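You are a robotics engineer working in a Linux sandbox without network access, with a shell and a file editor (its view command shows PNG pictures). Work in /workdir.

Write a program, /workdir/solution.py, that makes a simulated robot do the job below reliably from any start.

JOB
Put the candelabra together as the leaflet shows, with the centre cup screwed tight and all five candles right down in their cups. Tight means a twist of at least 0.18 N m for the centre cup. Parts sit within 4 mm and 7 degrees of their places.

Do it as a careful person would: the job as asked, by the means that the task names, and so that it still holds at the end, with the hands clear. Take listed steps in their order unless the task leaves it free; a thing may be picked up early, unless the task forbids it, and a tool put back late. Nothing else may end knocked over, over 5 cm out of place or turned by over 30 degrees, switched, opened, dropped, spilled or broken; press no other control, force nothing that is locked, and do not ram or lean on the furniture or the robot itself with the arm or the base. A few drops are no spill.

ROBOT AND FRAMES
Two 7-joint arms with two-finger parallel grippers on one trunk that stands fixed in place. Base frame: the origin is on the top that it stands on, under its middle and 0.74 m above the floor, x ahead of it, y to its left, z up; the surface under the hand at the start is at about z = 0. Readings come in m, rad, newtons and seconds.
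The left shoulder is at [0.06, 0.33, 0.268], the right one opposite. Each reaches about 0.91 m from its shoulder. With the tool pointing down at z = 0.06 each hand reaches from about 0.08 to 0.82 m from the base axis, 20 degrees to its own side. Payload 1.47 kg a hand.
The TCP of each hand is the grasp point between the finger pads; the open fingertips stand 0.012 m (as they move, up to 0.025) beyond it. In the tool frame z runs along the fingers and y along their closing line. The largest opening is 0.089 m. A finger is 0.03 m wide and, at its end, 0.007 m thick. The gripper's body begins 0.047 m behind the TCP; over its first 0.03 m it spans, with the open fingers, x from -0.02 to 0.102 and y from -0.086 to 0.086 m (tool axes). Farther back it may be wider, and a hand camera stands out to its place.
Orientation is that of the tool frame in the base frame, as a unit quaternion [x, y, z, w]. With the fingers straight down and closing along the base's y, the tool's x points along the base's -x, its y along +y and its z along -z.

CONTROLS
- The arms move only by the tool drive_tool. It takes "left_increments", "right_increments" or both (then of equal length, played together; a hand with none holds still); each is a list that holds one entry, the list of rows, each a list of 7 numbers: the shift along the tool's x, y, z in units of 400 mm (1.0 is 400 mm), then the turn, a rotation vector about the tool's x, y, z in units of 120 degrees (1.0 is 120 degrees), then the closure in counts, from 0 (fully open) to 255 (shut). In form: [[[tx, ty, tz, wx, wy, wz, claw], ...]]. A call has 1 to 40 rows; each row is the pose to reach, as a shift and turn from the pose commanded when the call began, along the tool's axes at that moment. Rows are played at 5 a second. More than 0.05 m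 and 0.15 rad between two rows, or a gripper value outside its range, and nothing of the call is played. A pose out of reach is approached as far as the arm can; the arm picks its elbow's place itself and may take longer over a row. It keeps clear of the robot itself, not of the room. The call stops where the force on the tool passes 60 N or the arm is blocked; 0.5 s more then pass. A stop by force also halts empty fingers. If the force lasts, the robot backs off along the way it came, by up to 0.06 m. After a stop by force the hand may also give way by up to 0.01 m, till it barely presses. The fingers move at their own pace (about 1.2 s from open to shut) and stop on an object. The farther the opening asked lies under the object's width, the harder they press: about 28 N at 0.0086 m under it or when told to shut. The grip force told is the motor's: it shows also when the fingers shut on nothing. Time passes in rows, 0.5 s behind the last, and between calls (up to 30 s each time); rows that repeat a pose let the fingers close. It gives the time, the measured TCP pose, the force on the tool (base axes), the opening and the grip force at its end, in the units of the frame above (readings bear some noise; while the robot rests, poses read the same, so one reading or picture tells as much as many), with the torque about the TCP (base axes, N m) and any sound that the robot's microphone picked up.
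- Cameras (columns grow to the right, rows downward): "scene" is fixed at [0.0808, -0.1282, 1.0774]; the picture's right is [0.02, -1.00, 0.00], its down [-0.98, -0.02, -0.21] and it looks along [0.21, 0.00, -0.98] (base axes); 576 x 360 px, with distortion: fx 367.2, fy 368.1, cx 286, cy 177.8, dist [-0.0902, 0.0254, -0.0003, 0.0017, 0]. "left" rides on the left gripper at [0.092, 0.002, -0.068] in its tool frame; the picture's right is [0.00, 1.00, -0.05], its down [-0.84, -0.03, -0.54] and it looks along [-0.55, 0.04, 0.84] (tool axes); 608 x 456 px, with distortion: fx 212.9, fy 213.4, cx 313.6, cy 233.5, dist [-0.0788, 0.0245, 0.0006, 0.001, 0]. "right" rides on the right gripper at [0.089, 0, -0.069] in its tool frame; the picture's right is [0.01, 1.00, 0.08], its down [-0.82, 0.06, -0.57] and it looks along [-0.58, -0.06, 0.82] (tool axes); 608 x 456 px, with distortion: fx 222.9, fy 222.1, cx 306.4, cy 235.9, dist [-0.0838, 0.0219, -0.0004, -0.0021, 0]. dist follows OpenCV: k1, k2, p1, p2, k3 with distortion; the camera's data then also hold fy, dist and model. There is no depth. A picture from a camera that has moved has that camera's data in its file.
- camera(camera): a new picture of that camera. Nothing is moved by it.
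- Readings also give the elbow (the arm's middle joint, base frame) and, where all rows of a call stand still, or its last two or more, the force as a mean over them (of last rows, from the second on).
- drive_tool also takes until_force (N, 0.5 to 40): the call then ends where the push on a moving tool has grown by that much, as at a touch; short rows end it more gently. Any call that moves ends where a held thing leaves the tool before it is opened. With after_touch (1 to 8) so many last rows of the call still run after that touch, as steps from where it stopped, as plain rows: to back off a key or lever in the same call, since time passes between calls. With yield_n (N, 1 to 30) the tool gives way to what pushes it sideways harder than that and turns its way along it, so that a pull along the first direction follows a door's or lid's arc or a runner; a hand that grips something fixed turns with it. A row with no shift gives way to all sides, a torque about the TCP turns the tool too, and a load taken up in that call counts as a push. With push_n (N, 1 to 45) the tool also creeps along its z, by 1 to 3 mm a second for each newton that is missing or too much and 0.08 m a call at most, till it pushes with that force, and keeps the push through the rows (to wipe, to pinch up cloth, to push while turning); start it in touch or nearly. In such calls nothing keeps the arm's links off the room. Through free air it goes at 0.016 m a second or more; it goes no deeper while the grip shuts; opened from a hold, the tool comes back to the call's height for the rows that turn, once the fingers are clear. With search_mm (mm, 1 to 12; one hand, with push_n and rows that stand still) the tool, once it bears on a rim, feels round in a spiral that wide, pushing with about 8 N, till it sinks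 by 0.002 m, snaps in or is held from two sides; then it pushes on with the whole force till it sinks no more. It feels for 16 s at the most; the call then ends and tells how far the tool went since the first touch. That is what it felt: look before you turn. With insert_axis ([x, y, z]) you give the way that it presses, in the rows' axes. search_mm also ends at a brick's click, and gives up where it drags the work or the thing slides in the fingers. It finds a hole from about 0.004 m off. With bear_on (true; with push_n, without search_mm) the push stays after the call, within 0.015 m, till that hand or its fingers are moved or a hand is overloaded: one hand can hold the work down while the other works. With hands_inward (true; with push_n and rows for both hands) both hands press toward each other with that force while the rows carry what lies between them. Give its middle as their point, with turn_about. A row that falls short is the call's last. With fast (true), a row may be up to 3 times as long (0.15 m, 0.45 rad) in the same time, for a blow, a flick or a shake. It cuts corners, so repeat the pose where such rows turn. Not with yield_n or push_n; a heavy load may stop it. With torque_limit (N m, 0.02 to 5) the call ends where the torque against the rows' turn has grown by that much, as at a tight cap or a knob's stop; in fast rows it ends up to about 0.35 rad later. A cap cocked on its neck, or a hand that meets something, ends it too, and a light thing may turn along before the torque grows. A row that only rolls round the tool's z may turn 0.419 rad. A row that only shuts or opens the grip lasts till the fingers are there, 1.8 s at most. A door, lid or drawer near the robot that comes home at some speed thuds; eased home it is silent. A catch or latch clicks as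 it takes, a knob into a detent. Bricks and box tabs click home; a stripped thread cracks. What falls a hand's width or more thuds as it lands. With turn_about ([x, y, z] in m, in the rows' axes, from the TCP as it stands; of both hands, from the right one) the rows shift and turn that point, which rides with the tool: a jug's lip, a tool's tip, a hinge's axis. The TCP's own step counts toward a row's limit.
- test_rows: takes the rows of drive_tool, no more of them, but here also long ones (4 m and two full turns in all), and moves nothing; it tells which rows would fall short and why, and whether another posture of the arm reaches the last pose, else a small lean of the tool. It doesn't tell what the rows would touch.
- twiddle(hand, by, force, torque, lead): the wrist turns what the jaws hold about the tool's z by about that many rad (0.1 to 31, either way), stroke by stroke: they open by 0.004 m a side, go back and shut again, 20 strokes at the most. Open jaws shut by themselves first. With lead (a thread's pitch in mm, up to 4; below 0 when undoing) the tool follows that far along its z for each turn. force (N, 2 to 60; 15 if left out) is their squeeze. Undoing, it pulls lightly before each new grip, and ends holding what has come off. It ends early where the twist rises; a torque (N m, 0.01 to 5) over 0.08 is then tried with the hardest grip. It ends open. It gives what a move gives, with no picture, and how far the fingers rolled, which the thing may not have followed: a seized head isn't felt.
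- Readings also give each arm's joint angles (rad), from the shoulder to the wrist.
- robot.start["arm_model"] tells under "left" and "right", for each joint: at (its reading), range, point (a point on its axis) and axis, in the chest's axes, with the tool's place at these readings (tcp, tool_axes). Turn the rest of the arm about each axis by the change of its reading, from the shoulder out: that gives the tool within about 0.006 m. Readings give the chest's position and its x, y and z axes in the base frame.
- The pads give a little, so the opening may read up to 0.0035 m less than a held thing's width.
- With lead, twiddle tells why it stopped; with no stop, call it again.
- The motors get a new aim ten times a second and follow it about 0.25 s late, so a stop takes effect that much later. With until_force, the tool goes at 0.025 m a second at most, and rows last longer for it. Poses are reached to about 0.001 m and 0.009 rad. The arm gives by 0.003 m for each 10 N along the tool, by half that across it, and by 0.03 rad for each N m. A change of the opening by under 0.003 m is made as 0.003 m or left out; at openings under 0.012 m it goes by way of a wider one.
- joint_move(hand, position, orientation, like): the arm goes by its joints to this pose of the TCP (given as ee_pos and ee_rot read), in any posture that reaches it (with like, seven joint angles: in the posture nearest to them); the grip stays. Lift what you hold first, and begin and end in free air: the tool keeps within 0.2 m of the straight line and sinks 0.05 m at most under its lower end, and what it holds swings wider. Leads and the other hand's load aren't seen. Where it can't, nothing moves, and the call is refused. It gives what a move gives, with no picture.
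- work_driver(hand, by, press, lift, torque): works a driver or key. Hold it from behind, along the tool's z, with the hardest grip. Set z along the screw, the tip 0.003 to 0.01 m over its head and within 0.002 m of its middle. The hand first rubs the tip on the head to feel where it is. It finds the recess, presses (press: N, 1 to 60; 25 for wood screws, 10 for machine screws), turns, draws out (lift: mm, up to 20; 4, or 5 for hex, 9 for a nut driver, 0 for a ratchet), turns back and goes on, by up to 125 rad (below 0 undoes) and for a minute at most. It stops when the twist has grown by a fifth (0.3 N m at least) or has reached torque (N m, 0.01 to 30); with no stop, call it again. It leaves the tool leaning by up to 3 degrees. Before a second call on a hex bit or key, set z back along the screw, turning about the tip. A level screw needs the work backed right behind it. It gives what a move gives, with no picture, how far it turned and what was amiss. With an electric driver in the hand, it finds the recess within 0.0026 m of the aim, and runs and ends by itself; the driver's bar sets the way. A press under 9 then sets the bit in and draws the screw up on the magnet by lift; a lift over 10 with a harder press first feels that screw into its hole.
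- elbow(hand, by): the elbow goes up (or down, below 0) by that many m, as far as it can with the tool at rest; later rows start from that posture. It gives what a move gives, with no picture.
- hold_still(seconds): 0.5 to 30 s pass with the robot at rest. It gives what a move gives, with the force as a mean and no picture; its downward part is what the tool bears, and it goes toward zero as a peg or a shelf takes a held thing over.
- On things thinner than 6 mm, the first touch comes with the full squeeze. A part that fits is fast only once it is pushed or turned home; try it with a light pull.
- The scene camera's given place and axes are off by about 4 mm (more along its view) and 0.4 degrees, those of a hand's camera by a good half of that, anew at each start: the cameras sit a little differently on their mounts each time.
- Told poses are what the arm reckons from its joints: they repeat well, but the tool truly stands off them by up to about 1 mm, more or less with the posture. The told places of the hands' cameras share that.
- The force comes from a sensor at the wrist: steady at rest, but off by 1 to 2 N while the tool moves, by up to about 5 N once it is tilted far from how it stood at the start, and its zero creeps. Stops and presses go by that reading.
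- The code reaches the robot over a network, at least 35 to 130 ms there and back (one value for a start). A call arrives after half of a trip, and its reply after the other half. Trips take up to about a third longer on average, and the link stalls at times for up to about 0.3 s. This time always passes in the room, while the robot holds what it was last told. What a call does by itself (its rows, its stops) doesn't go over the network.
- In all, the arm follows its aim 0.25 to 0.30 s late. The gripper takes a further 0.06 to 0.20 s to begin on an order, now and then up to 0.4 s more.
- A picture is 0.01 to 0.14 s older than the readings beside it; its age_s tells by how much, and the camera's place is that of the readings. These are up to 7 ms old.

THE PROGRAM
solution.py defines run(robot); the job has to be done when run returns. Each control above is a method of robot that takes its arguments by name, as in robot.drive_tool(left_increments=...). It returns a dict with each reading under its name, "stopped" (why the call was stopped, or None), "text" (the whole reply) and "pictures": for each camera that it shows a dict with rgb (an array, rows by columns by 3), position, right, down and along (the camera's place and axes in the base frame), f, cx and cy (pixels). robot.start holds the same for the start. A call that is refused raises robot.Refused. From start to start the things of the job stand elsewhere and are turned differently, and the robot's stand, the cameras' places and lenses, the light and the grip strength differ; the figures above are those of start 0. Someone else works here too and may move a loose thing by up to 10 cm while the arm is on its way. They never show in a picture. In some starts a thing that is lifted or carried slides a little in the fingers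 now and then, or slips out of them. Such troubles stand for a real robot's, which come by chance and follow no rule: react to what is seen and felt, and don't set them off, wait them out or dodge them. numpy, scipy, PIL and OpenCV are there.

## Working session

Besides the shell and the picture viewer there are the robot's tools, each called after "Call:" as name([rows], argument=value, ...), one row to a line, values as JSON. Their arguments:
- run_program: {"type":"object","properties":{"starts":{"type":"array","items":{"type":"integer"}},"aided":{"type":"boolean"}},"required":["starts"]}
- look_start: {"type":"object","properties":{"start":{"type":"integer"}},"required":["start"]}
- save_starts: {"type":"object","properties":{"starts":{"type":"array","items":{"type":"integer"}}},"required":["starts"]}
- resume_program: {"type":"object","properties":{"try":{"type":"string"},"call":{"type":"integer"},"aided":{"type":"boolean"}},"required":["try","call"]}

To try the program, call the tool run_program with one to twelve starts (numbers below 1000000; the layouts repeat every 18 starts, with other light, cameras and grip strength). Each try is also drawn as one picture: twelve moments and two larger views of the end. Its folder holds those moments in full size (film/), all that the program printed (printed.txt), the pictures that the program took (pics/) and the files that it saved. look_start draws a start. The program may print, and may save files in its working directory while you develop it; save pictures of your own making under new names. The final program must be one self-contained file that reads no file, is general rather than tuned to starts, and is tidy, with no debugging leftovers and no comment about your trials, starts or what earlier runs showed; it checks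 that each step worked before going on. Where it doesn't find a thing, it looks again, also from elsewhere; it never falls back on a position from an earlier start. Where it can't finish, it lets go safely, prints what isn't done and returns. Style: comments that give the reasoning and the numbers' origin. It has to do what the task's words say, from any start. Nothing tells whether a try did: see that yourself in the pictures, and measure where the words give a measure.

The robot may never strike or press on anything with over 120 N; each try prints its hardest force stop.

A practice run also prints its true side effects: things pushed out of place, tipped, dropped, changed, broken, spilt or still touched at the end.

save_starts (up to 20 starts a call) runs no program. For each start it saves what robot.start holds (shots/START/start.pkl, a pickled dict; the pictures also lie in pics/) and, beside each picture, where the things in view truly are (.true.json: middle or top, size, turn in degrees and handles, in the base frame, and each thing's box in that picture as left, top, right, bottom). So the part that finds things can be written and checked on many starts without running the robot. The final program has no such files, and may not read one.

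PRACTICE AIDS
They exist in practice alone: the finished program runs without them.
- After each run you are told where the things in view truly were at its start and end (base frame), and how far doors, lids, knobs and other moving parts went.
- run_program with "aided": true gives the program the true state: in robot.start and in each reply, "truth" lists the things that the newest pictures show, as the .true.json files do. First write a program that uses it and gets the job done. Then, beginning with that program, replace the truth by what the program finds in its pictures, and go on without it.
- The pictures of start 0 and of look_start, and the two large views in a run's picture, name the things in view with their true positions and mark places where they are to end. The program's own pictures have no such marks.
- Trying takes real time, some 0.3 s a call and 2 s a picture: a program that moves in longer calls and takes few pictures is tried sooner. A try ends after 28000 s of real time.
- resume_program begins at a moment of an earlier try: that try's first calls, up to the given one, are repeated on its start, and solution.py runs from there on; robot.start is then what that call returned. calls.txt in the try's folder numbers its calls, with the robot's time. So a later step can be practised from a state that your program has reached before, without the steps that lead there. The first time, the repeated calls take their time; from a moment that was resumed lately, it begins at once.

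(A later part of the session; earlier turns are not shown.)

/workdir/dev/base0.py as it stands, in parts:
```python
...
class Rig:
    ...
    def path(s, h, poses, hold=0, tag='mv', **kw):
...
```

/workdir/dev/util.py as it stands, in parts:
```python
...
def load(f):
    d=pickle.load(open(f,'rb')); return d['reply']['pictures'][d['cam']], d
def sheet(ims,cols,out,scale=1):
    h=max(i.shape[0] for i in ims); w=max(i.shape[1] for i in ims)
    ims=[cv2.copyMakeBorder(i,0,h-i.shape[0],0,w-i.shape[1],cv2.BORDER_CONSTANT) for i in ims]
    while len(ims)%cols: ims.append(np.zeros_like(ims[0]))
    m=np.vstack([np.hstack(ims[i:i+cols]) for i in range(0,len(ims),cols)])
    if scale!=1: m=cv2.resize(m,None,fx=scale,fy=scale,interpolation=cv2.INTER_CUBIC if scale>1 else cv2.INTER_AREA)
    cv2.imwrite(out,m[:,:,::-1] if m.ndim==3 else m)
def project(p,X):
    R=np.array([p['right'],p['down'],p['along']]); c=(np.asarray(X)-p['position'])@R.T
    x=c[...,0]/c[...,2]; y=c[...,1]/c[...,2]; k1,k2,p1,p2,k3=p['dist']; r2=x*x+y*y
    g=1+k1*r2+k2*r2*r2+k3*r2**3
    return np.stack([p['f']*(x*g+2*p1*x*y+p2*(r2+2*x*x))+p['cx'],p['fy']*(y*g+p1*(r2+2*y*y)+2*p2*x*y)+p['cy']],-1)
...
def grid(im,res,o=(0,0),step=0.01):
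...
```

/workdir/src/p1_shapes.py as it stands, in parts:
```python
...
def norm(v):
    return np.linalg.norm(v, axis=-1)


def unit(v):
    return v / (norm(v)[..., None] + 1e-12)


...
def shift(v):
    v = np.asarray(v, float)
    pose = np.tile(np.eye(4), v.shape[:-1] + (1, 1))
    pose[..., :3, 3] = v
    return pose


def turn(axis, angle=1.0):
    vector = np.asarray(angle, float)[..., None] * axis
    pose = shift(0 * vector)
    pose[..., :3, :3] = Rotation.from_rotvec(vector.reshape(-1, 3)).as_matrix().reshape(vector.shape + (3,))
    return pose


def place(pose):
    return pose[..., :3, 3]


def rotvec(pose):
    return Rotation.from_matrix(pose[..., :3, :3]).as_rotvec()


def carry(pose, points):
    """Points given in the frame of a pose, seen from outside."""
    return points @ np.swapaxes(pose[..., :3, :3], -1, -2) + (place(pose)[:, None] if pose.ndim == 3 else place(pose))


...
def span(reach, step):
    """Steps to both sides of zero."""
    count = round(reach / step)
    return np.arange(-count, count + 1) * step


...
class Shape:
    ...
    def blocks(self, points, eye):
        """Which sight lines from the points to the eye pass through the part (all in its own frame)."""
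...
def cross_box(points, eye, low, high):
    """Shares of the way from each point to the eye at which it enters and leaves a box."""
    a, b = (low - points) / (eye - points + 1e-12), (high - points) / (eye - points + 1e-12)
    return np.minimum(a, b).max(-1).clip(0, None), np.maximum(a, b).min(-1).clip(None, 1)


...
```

View /workdir/view/a.png

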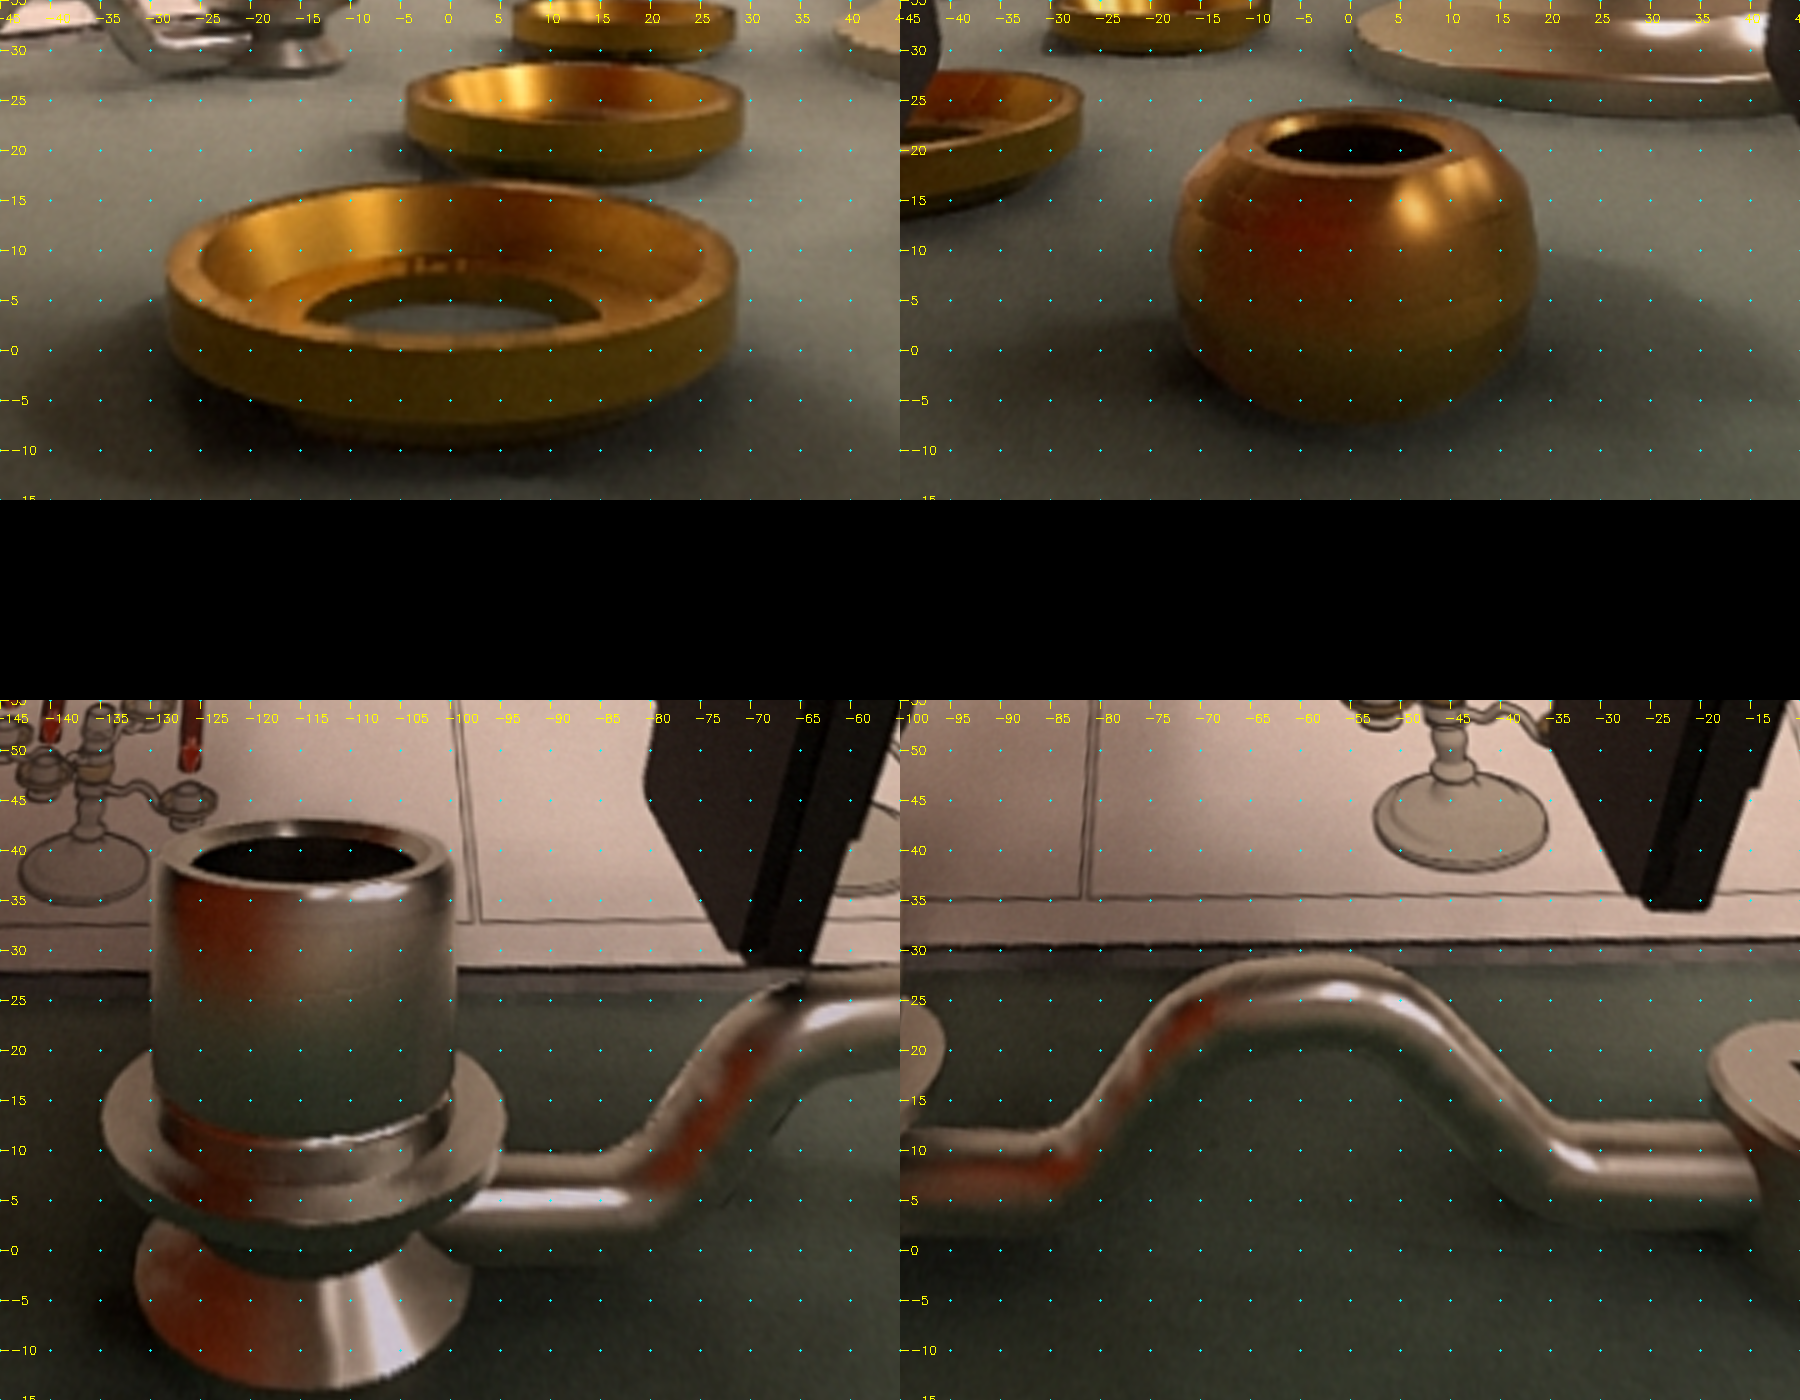

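```bash
cd /workdir; cat > /tmp/a.py <<'E'
import pickle,glob
for i in range(20):
    d=pickle.load(open(f'shots/{i}/start.pkl','rb'))
    print(i,[(p.get('model'),p['rgb'].shape[:2],int(p['f']),round(p['dist'][0],2),round(p['dist'][1],3)) for p in d['pictures'].values()], d['left_ee_pos'],d['right_ee_pos'])
print(d['arm_model']['left'])
E
python3 /tmp/a.py
cat > src/p2_edges.py <<'E'


# ---------------------------------------------------------------------------
# The hand, as boxes in the tool frame
# ---------------------------------------------------------------------------

WIDEST = 0.0888


def fingertip(opening):
    """How far the fingertips stand beyond the TCP: they swing on 55 mm links."""
    return np.sqrt(0.055 ** 2 - (opening / 2 - 0.009) ** 2) - 0.0297


def hand_boxes(opening):
    """Low and high corners; the first six boxes are the fingers."""
    half, tip = opening / 2, fingertip(opening)
    finger = np.array([[(-0.016, half, tip - 0.036), (0.016, half + 0.012, tip)],
                       [(-0.016, half, tip - 0.07), (0.016, half + 0.036, tip - 0.036)],
                       [(-0.02, 0, -0.1), (0.02, half + 0.045, -0.047)]])
    body = [[(-0.0375, -0.052, -0.15), (0.0375, 0.052, -0.06)],
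            [(-0.045, -0.045, -0.29), (0.045, 0.045, -0.15)],  # wrist
            [(0.07, -0.022, -0.1), (0.11, 0.022, -0.05)],  # camera
            [(0.03, -0.01, -0.15), (0.1, 0.01, -0.1)],  # its bracket
            [(-0.08, -0.025, -0.14), (-0.03, 0.025, -0.08)]]  # the box on the hand's back
    return np.concatenate([finger, np.sort(finger * (1, -1, 1), axis=1), body])


# ---------------------------------------------------------------------------
# Pictures, and fitting the shapes to their edges. Polished metal takes any
# colour from its surroundings, so places are measured by edges alone.
# ---------------------------------------------------------------------------

class Thing:
    def __init__(self, shape, pose):
        self.shape, self.pose = shape, pose

    @property
    def middle(self):
        return carry(self.pose, self.shape.middle)

    @property
    def cloud(self):
        return carry(self.pose, self.shape.cloud)


class Mount:
    """How a camera truly sits against its told pose."""

    def __init__(self):
        self.error = np.eye(4)


def sample(image, pixels):
    flat = pixels.reshape(-1, pixels.shape[-2], 2).astype(np.float32)
    return cv2.remap(image, flat, None, cv2.INTER_LINEAR).reshape(pixels.shape[:-1] + image.shape[2:])


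class View:
    def __init__(self, picture, mount, tool=None, opening=WIDEST):
        self.rgb = np.ascontiguousarray(picture["rgb"], np.uint8)
        self.mount, self.tool, self.opening = mount, tool, opening
        self.told = shift(picture["position"])
        axes = np.transpose([picture["right"], picture["down"], picture["along"]])
        self.told[:3, :3] = Rotation.from_matrix(axes).as_matrix()
        self.focal = np.array([picture["f"], picture.get("fy", picture["f"])])
        self.centre = np.array([picture["cx"], picture["cy"]])
        self.dist = np.array(picture.get("dist", np.zeros(5)), float)
        self.size = np.array(self.rgb.shape[1::-1])

    @property
    def pose(self):
        return self.told @ self.mount.error

    @property
    def eye(self):
        return place(self.pose)

    def project(self, points):
        return self.pixels(carry(inv(self.pose), points))

    def pixels(self, local):
        x, y = np.moveaxis(local[..., :2] / local[..., 2:].clip(1e-3, None), -1, 0)
        k1, k2, p1, p2, k3 = self.dist
        # Beyond the picture's corner the lens formula would fold back.
        rr = np.minimum(x * x + y * y, 1.5 * ((self.centre / self.focal) ** 2).sum())
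        bulge = 1 + rr * (k1 + rr * (k2 + rr * k3)) + 2 * (p1 * y + p2 * x).clip(-0.1, 0.1)
        return np.stack([x * bulge + p2 * rr, y * bulge + p1 * rr], -1) * self.focal + self.centre

    def slopes(self, points):
        """Pixels that each point moves for a metre along x, y and z."""
        return (self.project(points[:, None] + 1e-5 * np.eye(3)) - self.project(points)[:, None]) / 1e-5

    def frames(self, pixels, margin=4):
        return ((pixels > margin) & (pixels < self.size - 1 - margin)).all(-1)

    def behind_fingers(self, points):
        if self.tool is None:
            return np.zeros(len(points), bool)
        boxes, back = hand_boxes(self.opening)[:7, :, None], inv(self.tool)
        enter, leave = cross_box(carry(back, points), carry(back, self.eye), boxes[:, 0] - MM, boxes[:, 1] + MM)
        return (enter < leave).any(0)

    def outline(self, group, others=(), framed=True):
        """Points and tangents of those edges of a group of things that this camera can see."""
        found = []
        for thing in group:
            shape = thing.shape
            facing = (shape.normals * (carry(inv(thing.pose), self.eye) - shape.points)[:, None]).sum(-1) > 0
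            shown = (facing[:, 0] != facing[:, 1]) | (shape.crease & facing[:, 0])
            # Sight lines start a cell off the surface, else the part would hide its own edges.
            proud = shape.points[shown] + 1.2 * MM * unit(shape.normals[shown].sum(1))
            found.append((carry(thing.pose, shape.points[shown]), shape.tangents[shown] @ thing.pose[:3, :3].T,
                          carry(thing.pose, proud)))
        points, tangents, proud = map(np.concatenate, zip(*found))
        seen = self.frames(self.project(points)) & ~self.behind_fingers(points) if framed else np.ones(len(points), bool)
        for thing in {*group, *others}:
            back = inv(thing.pose)
            seen[seen] = ~thing.shape.blocks(carry(back, proud[seen]), carry(back, self.eye))
        return points[seen], tangents[seen]

    def across(self, points, tangents):
        """Unit normals of edges in the picture."""
        return unit((self.slopes(points) * tangents[..., None]).sum(1))[:, ::-1] * (1, -1)

    def grain(self):
        """Per pixel the doubled angle of the edge there as a vector: of length 1 on a clear edge, 0 on cloth."""
        image = cv2.GaussianBlur(np.log(self.rgb.astype(np.float32) + 25), (0, 0), 0.7)
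        gx, gy = (cv2.Sobel(image, -1, *order, scale=1 / 8) for order in ((1, 0), (0, 1)))
        power = (gx * gx + gy * gy).sum(2)
        noise = 8 * np.median(power) + 2e-4
        return np.dstack([(gx * gx - gy * gy).sum(2), 2 * (gx * gy).sum(2)]) / (power + noise)[..., None]

    def find_edges(self, pixels, normals, reach):
        """The likeliest edge within reach pixels along each normal, and its weight."""
        steps = span(reach + 1.5, 0.5)
        along = normals[:, None, ::-1] * (1, -1)
        image = cv2.GaussianBlur(self.rgb.astype(np.float32), (0, 0), 0.6)
        line = sum(sample(image, pixels[:, None] + steps[:, None] * normals[:, None] + side * along) for side in (-1, 0, 1)) / 3
        rise = norm(line[:, 2:] - line[:, :-2])
        before, here, after = rise[:, :-2], rise[:, 1:-1], rise[:, 2:]
        offsets = steps[2:-2] + 0.25 * (before - after) / np.minimum(before - 2 * here + after, -1e-6)
        contrast = here / (norm(line[:, 2:-2]) + 40)
        strength = (here >= before) * (here >= after) * contrast ** 2 / (contrast ** 2 + 0.05 ** 2)
        best = np.arange(len(pixels)), (strength * contrast ** 0.3 * np.exp(-(offsets / reach) ** 2)).argmax(1)
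        return pixels + offsets[best].clip(-reach - 1, reach + 1)[:, None] * normals, strength[best]


def agreement(group, views, motions=np.eye(4)[None], others=(), blur=0.0, most=250):
    """For each motion of the group, how well its edges lie on like edges of the pictures: 0 by chance, 1 at best."""
    total, count = np.zeros(len(motions)), np.zeros(len(motions))
    for view in views:
        points, tangents = view.outline(group, others)
        stride = len(points) // most + 1
        points, tangents = points[::stride], tangents[::stride]
        if len(points) < 10:
            continue
        moved = carry(motions, points)
        pixels = view.project(moved)
        tx, ty = np.moveaxis(unit(view.project(carry(motions, points + 1e-4 * tangents)) - pixels), -1, 0)
        grain = sample(cv2.GaussianBlur(view.grain(), (0, 0), blur) if blur else view.grain(), pixels)
        total += (grain[..., 0] * (ty * ty - tx * tx) - grain[..., 1] * 2 * tx * ty).sum(1)
        count += len(points)
    return total / np.maximum(count, 30)


def refine(group, views, slack, others=(), frame=None, mount=None, reaches=(4, 2.5, 1.5, 1.5)):
    """Move a group rigidly onto the pictures' edges by robust least squares.

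    slack is how far it may be off: three shifts and three turns in the given frame (by default upright,
    at its middle). With a mount, that camera's error is solved for as well.
    """
    frame = shift(group[0].middle) if frame is None else frame
    slack = np.r_[slack, np.array([3 * MM] * 3 + [0.3 * DEG] * 3) * bool(mount)] + 1e-9
    moved = np.zeros(12)
    for reach in reaches:
        rows, gaps, weights = [], [], []
        for view in views:
            points, tangents = view.outline(group, others)
            if len(points) == 0:
                continue
            pixels, normals = view.project(points), view.across(points, tangents)
            edges, weight = view.find_edges(pixels, normals, reach)
            pull = (view.slopes(points) * normals[:, None]).sum(-1)
            twists = [np.hstack([pull @ f[:3, :3], np.cross(points - place(f), pull) @ f[:3, :3]]) for f in (frame, view.pose)]
            rows.append(np.hstack([twists[0], -twists[1] * (view.mount is mount)]) * slack)
            gaps.append(((edges - pixels) * normals).sum(1))
            weights.append(weight)
        if not rows:
            return
        rows, gaps, weights = map(np.concatenate, (rows, gaps, weights))
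        step = np.zeros(12)
        for scale in (0.8, 0.5, 0.35, 0.35):
            weighted = rows.T * weights / (1 + ((gaps - rows @ step) / (scale * reach)) ** 2)
            step = np.linalg.solve(weighted @ rows + np.eye(12), weighted @ gaps - moved)
        moved += step
        step = step * slack
        motion = frame @ shift(step[:3]) @ turn(step[3:6]) @ inv(frame)
        frame = shift(carry(motion, place(frame)) - place(frame)) @ frame
        for thing in group:
            thing.pose = motion @ thing.pose
        if mount:
            mount.error = mount.error @ shift(step[6:9]) @ turn(step[9:])
E
cat > dev/lib.py <<'E'
import sys,glob,pickle,time,os
sys.path.insert(0,'/workdir/dev')
from util import load,sheet,grid
for f in sorted(glob.glob('/workdir/src/p*.py')): exec(compile(open(f).read(),f,'exec'))
np.set_printoptions(suppress=True,precision=2,linewidth=200)
BY={'long branch':LONG,'short branch':SHORT,'spacer bead':BEAD,'drip pan':PAN,'red candle':CANDLE,'centre cup':CUP,'candelabra foot':FOOT}
def view_of(f,mounts):
    p,d=load(f); c=d['cam']; s=d['state']; m=mounts.setdefault(c,Mount())
    if c=='scene': v=View(p,m)
    else:
        T=shift(s[c+'_ee_pos']); T[:3,:3]=Rotation.from_quat(s[c+'_ee_rot']).as_matrix()
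        v=View(p,m,T,s[c+'_opening'])
    v.truth=d['reply'].get('truth'); v.cam=c; return v
def truth_things(tr):
    out=[]
    for t in tr:
        if t['name'] in BY:
            s=BY[t['name']]; out.append(Thing(s,shift([*t['centre'][:2],t['foot_top_z'][0]])@turn(Z,t['yaw']*DEG)))
    return out
def overlay(v,group,others=(),size=600,pad=1.25,dots=True,gain=1.0):
    pts,tg=v.outline(group,others)
    if len(pts)==0: return np.zeros((size,size,3),np.uint8)
    uv=v.project(pts); c=(uv.min(0)+uv.max(0))/2; k=size/(pad*np.ptp(uv,axis=0).max()+4)
    M=np.array([[k,0,size/2-k*c[0]],[0,k,size/2-k*c[1]]])
    im=cv2.warpAffine(v.rgb,M,(size,size),flags=cv2.INTER_CUBIC)
    im=(255*(im/255.)**(0.75)).astype(np.uint8)
    if dots:
        for q in (uv-c)*k+size/2: cv2.circle(im,(int(q[0]*16),int(q[1]*16)),20,(0,255,255),-1,cv2.LINE_AA,4)
    return im
E
cat > /tmp/a.py <<'E'
exec(open('dev/lib.py').read())
fs=sorted(glob.glob('runs/004_start5/snap*pkl')); M={}
V=[view_of(f,M) for f in fs]; print([ (i,v.cam) for i,v in enumerate(V)])
T=truth_things(V[-1].truth)
get=lambda s,k=0:[t for t in T if t.shape is s][k]
pan=get(PAN,2); t=time.time()
S=[.003,.003,.003,0,0,.03]
refine([pan],V[:11],S,mount=M['left'],reaches=(6,4,3,2,1.5,1.5)); print(time.time()-t,place(pan.pose)*1000,place(M['left'].error)*1000,rotvec(M['left'].error)*1000,np.load('dev/fix5.npy')*1000)
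ims=[]
for th,ii in ((pan,(0,10)),(get(BEAD),(11,12)),(get(LONG),(13,14,15,16,17)),(get(FOOT),(18,19,20,21))):
    refine([th],[V[i] for i in ii],S); print(th.shape.name,place(th.pose)*1000,[agreement([th],[V[i]]) for i in ii])
    ims+=[overlay(V[i],[th]) for i in ii]
sheet(ims[:12],4,'view/a.png',0.85)
E
python3 /tmp/a.py
```

```text
0 [('radial', (360, 576), 367, np.float64(-0.09), np.float64(0.025)), ('radial', (456, 608), 222, np.float64(-0.08), np.float64(0.022)), ('radial', (456, 608), 212, np.float64(-0.08), np.float64(0.024))] [0.3884, 0.0508, 0.2955] [0.3866, -0.2549, 0.3481]
1 [('radial', (360, 576), 362, np.float64(-0.15), np.float64(0.027)), ('radial', (456, 608), 246, np.float64(-0.06), np.float64(0.003)), ('radial', (456, 608), 243, np.float64(-0.11), np.float64(0.029))] [0.367, 0.3322, 0.3223] [0.3906, -0.0288, 0.3006]
2 [('radial', (360, 576), 335, np.float64(-0.12), np.float64(0.033)), ('radial', (456, 608), 254, np.float64(-0.05), np.float64(0.017)), ('radial', (456, 608), 232, np.float64(-0.12), np.float64(0.03))] [0.3435, 0.5229, 0.3561] [0.4624, 0.0206, 0.3326]
3 [('radial', (360, 576), 421, np.float64(-0.16), np.float64(0.036)), ('radial', (456, 608), 265, np.float64(-0.1), np.float64(0.02)), ('radial', (456, 608), 256, np.float64(-0.1), np.float64(0.014))] [0.4627, -0.0213, 0.2677] [0.068, -0.7303, 0.287]
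4 [('radial', (360, 576), 405, np.float64(-0.08), np.float64(0.019)), ('radial', (456, 608), 248, np.float64(-0.08), np.float64(0.027)), ('radial', (456, 608), 245, np.float64(-0.1), np.float64(0.031))] [0.4355, 0.4959, 0.3509] [0.4629, -0.014, 0.3525]
5 [('radial', (360, 576), 447, np.float64(-0.11), np.float64(0.029)), ('radial', (456, 608), 232, np.float64(-0.07), np.float64(0.03)), ('radial', (456, 608), 331, np.float64(-0.11), np.float64(0.004))] [0.3889, 0.2511, 0.3291] [0.3876, -0.0513, 0.3188]
6 [('radial', (360, 576), 335, np.float64(-0.15), np.float64(0.034)), ('radial', (456, 608), 235, np.float64(-0.12), np.float64(0.055)), ('radial', (456, 608), 223, np.float64(-0.06), np.float64(0.015))] [0.3927, 0.2448, 0.3072] [0.3797, -0.096, 0.2923]
7 [('radial', (360, 576), 405, np.float64(-0.09), np.float64(0.011)), ('radial', (456, 608), 295, np.float64(-0.12), np.float64(0.017)), ('radial', (456, 608), 260, np.float64(-0.1), np.float64(0.027))] [0.4269, 0.4782, 0.2775] [0.4628, 0.0006, 0.3359]
8 [('radial', (360, 576), 386, np.float64(-0.1), np.float64(0.03)), ('radial', (456, 608), 209, np.float64(-0.06), np.float64(0.029)), ('radial', (456, 608), 262, np.float64(-0.06), np.float64(0.02))] [0.3891, 0.0451, 0.3374] [0.3379, -0.3166, 0.3542]
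9 [('radial', (360, 576), 447, np.float64(-0.13), np.float64(0.043)), ('radial', (456, 608), 277, np.float64(-0.11), np.float64(0.023)), ('radial', (456, 608), 213, np.float64(-0.07), np.float64(0.028))] [0.3929, 0.3152, 0.2967] [0.3769, -0.107, 0.3462]
10 [('radial', (360, 576), 432, np.float64(-0.15), np.float64(0.024)), ('radial', (456, 608), 210, np.float64(-0.1), np.float64(0.035)), ('radial', (456, 608), 306, np.float64(-0.12), np.float64(0.017))] [0.3635, 0.529, 0.3571] [0.4617, 0.0323, 0.298]
11 [('radial', (360, 576), 456, np.float64(-0.12), np.float64(0.038)), ('radial', (456, 608), 294, np.float64(-0.1), np.float64(0.006)), ('radial', (456, 608), 230, np.float64(-0.09), np.float64(0.016))] [0.3481, 0.3049, 0.3477] [0.4626, 0.0077, 0.2816]
12 [('radial', (360, 576), 376, np.float64(-0.1), np.float64(0.015)), ('radial', (456, 608), 270, np.float64(-0.12), np.float64(0.023)), ('radial', (456, 608), 234, np.float64(-0.07), np.float64(0.02))] [0.4373, 0.4641, 0.3357] [0.4627, -0.0095, 0.34]
13 [('radial', (360, 576), 300, np.float64(-0.09), np.float64(0.037)), ('radial', (456, 608), 237, np.float64(-0.05), np.float64(0.008)), ('radial', (456, 608), 253, np.float64(-0.07), np.float64(0.007))] [0.3751, 0.5194, 0.2994] [0.4622, 0.0268, 0.307]
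14 [('radial', (360, 576), 438, np.float64(-0.12), np.float64(0.036)), ('radial', (456, 608), 285, np.float64(-0.08), np.float64(0.008)), ('radial', (456, 608), 260, np.float64(-0.09), np.float64(0.023))] [0.4617, 0.0252, 0.25] [0.1031, -0.7282, 0.3493]
15 [('radial', (360, 576), 418, np.float64(-0.12), np.float64(0.036)), ('radial', (456, 608), 264, np.float64(-0.1), np.float64(0.03)), ('radial', (456, 608), 270, np.float64(-0.06), np.float64(0.006))] [0.3855, 0.5262, 0.3273] [0.463, -0.0091, 0.3023]
16 [('radial', (360, 576), 371, np.float64(-0.08), np.float64(0.029)), ('radial', (456, 608), 265, np.float64(-0.09), np.float64(0.012)), ('radial', (456, 608), 251, np.float64(-0.11), np.float64(0.034))] [0.4622, 0.0195, 0.261] [0.4245, -0.2997, 0.2487]
17 [('radial', (360, 576), 429, np.float64(-0.08), np.float64(0.019)), ('radial', (456, 608), 205, np.float64(-0.06), np.float64(0.025)), ('radial', (456, 608), 251, np.float64(-0.11), np.float64(0.036))] [0.5075, 0.3953, 0.263] [0.4619, 0.0063, 0.2551]
18 [('radial', (360, 576), 266, np.float64(-0.11), np.float64(0.03)), ('radial', (456, 608), 218, np.float64(-0.07), np.float64(0.021)), ('radial', (456, 608), 232, np.float64(-0.06), np.float64(0.043))] [0.3904, 0.0333, 0.2951] [0.41, -0.3419, 0.2764]
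19 [('radial', (360, 576), 379, np.float64(-0.11), np.float64(0.022)), ('radial', (456, 608), 228, np.float64(-0.06), np.float64(0.015)), ('radial', (456, 608), 250, np.float64(-0.11), np.float64(0.02))] [0.4444, 0.296, 0.2517] [0.4619, -0.0276, 0.3276]
{'at': [1.46712, -0.80372, -1.06657, 2.22547, -0.69098, 1.42192, -2.45236], 'range': [[-3.05433, 3.05433], [-2.02458, 2.05949], [-3.05433, 3.05433], [-0.05236, 3.15905], [-3.05433, 3.05433], [-1.65806, 3.10669], [-3.05433, 3.05433]], 'point': [[0.06, 0.33, 0.0], [0.06, 0.33, 0.0], [0.0382, 0.5398, 0.2034], [0.0857, 0.5271, 0.2216], [0.3854, 0.3443, 0.2305], [0.3854, 0.3443, 0.2305], [0.4442, 0.2959, 0.1336]], 'axis': [[0.0, 0.0, -1.0], [0.9946, 0.1035, 0.0], [0.0745, -0.7161, -0.694], [0.4176, 0.6544, -0.6304], [-0.7637, 0.6287, 0.1467], [0.6356, 0.7721, 0.0001], [-0.0014, 0.001, 1.0]], 'slides': [False, False, False, False, False, False, False], 'tcp': [0.4445, 0.2958, -0.0162], 'tool_axes': [[-1.0, -0.0005, -0.0014], [-0.0005, 1.0, -0.001], [0.0014, -0.001, -1.0]]}
[(0, 'left'), (1, 'left'), (2, 'left'), (3, 'left'), (4, 'left'), (5, 'left'), (6, 'left'), (7, 'left'), (8, 'left'), (9, 'left'), (10, 'left'), (11, 'left'), (12, 'left'), (13, 'left'), (14, 'left'), (15, 'left'), (16, 'left'), (17, 'left'), (18, 'left'), (19, 'left'), (20, 'left'), (21, 'left'), (22, 'right'), (23, 'right'), (24, 'right'), (25, 'right'), (26, 'right'), (27, 'scene')]
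0.29101085662841797 [473.68 256.52  -6.27] [-0.87 -0.18  3.55] [0.01 4.03 1.42] [-0.86 -0.29  3.85 -0.39  4.23  1.11]
drip pan [473.7  256.51  -6.17] [array([0.84]), array([0.76])]
bead [384.51 224.78  -6.66] [array([0.7]), array([0.87])]
long branch [595.34 153.44  -6.57] [array([0.11]), array([0.56]), array([0.52]), array([0.59]), array([0.64])]
foot [324.63  71.83  -6.2 ] [array([0.94]), array([0.94]), array([0.39]), array([0.47])]
```

View /workdir/view/a.png

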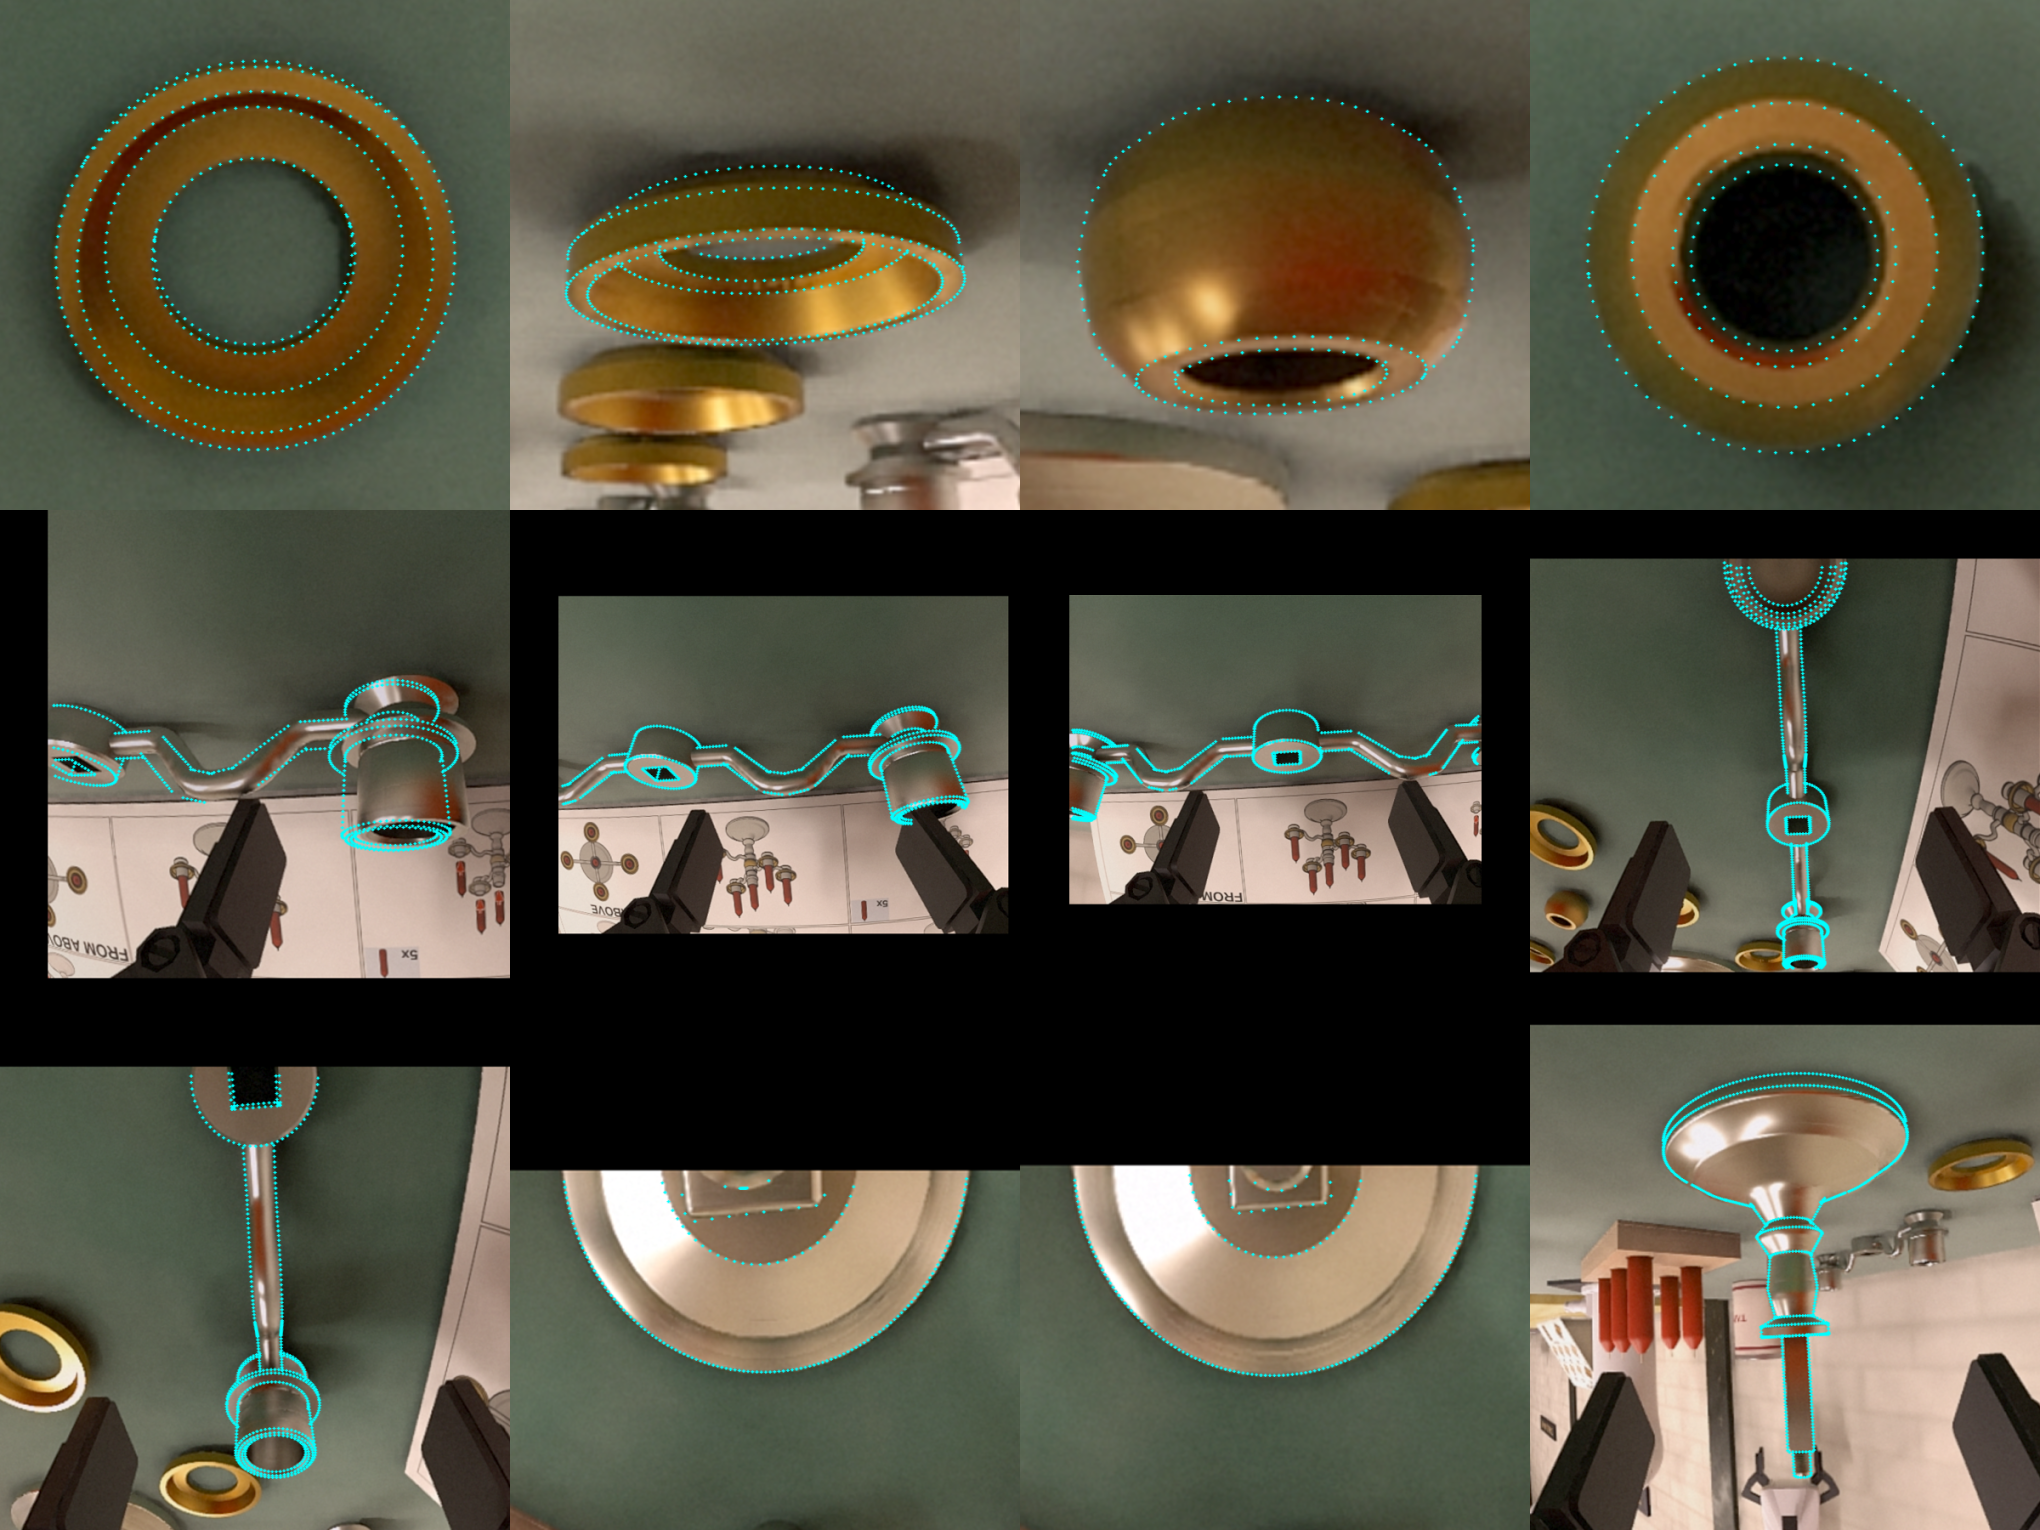

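```bash
cd /workdir; cat > /tmp/a.py <<'E'
exec(open('dev/lib.py').read())
M={}
V=[view_of(f,M) for f in sorted(glob.glob('runs/004_start5/snap*pkl'))]
T=truth_things(V[-1].truth)
get=lambda s,k=0:[t for t in T if t.shape is s][k]
S=[.003,.003,.003,0,0,.03]
refine([get(PAN,2)],V[:11],S,mount=M['left'],reaches=(6,4,3,2,1.5,1.5))
pickle.dump(M['left'].error,open('/tmp/m5.pkl','wb'))
def side(v,th,zc,x=0,res=0.00007,w=800,h=800,prof=None):
    o=carry(th.pose,np.array([x,0,zc])); u=unit(np.cross(th.pose[:3,2],v.eye-o))
    a,b=np.meshgrid((np.arange(w)-w/2)*res,(np.arange(h)-h/2)*res)
    uv=v.project(o+a[...,None]*u-b[...,None]*th.pose[:3,2]).astype(np.float32)
    im=cv2.remap(v.rgb,uv,None,cv2.INTER_CUBIC); im=(255*(im/255.)**0.7).astype(np.uint8)
    return grid(im,res,(0,zc),0.005)
L=get(LONG); refine([L],[V[i] for i in (14,15,16,17)],S)
F=get(FOOT); refine([F],[V[i] for i in (18,19,20,21)],S)
L0=Thing(LONG,shift([.0037,.0037,0])@L.pose); refine([L0],[V[13]],[.003,.003,.0003,0,0,.03],reaches=(8,6,4,3,2,1.5))
sg=np.sign(carry(inv(L0.pose),V[13].eye)[0])
ims=[side(V[13],L0,0.018,sg*0.115,res=0.00008,w=660),side(V[20],F,0.045,res=0.0002,w=660),side(V[21],F,0.128,res=0.0001,w=660)]
M0={}
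W=[view_of(f,M0) for f in sorted(glob.glob('runs/003_start0/snap*pkl'))]
W5=[view_of(f,M) for f in sorted(glob.glob('runs/005_start5/snap*pkl'))]
W7=[view_of(f,M) for f in sorted(glob.glob('runs/007_start5/snap*pkl'))]
sheet(ims,3,'view/a.png')
sheet([W[i].rgb for i in (10,11,12)]+[W5[i].rgb for i in (26,28,29)]+[W7[i].rgb for i in (2,3,4,13,16,17)],3,'view/b.png')
E
python3 /tmp/a.py
```

```text
(no output)
```

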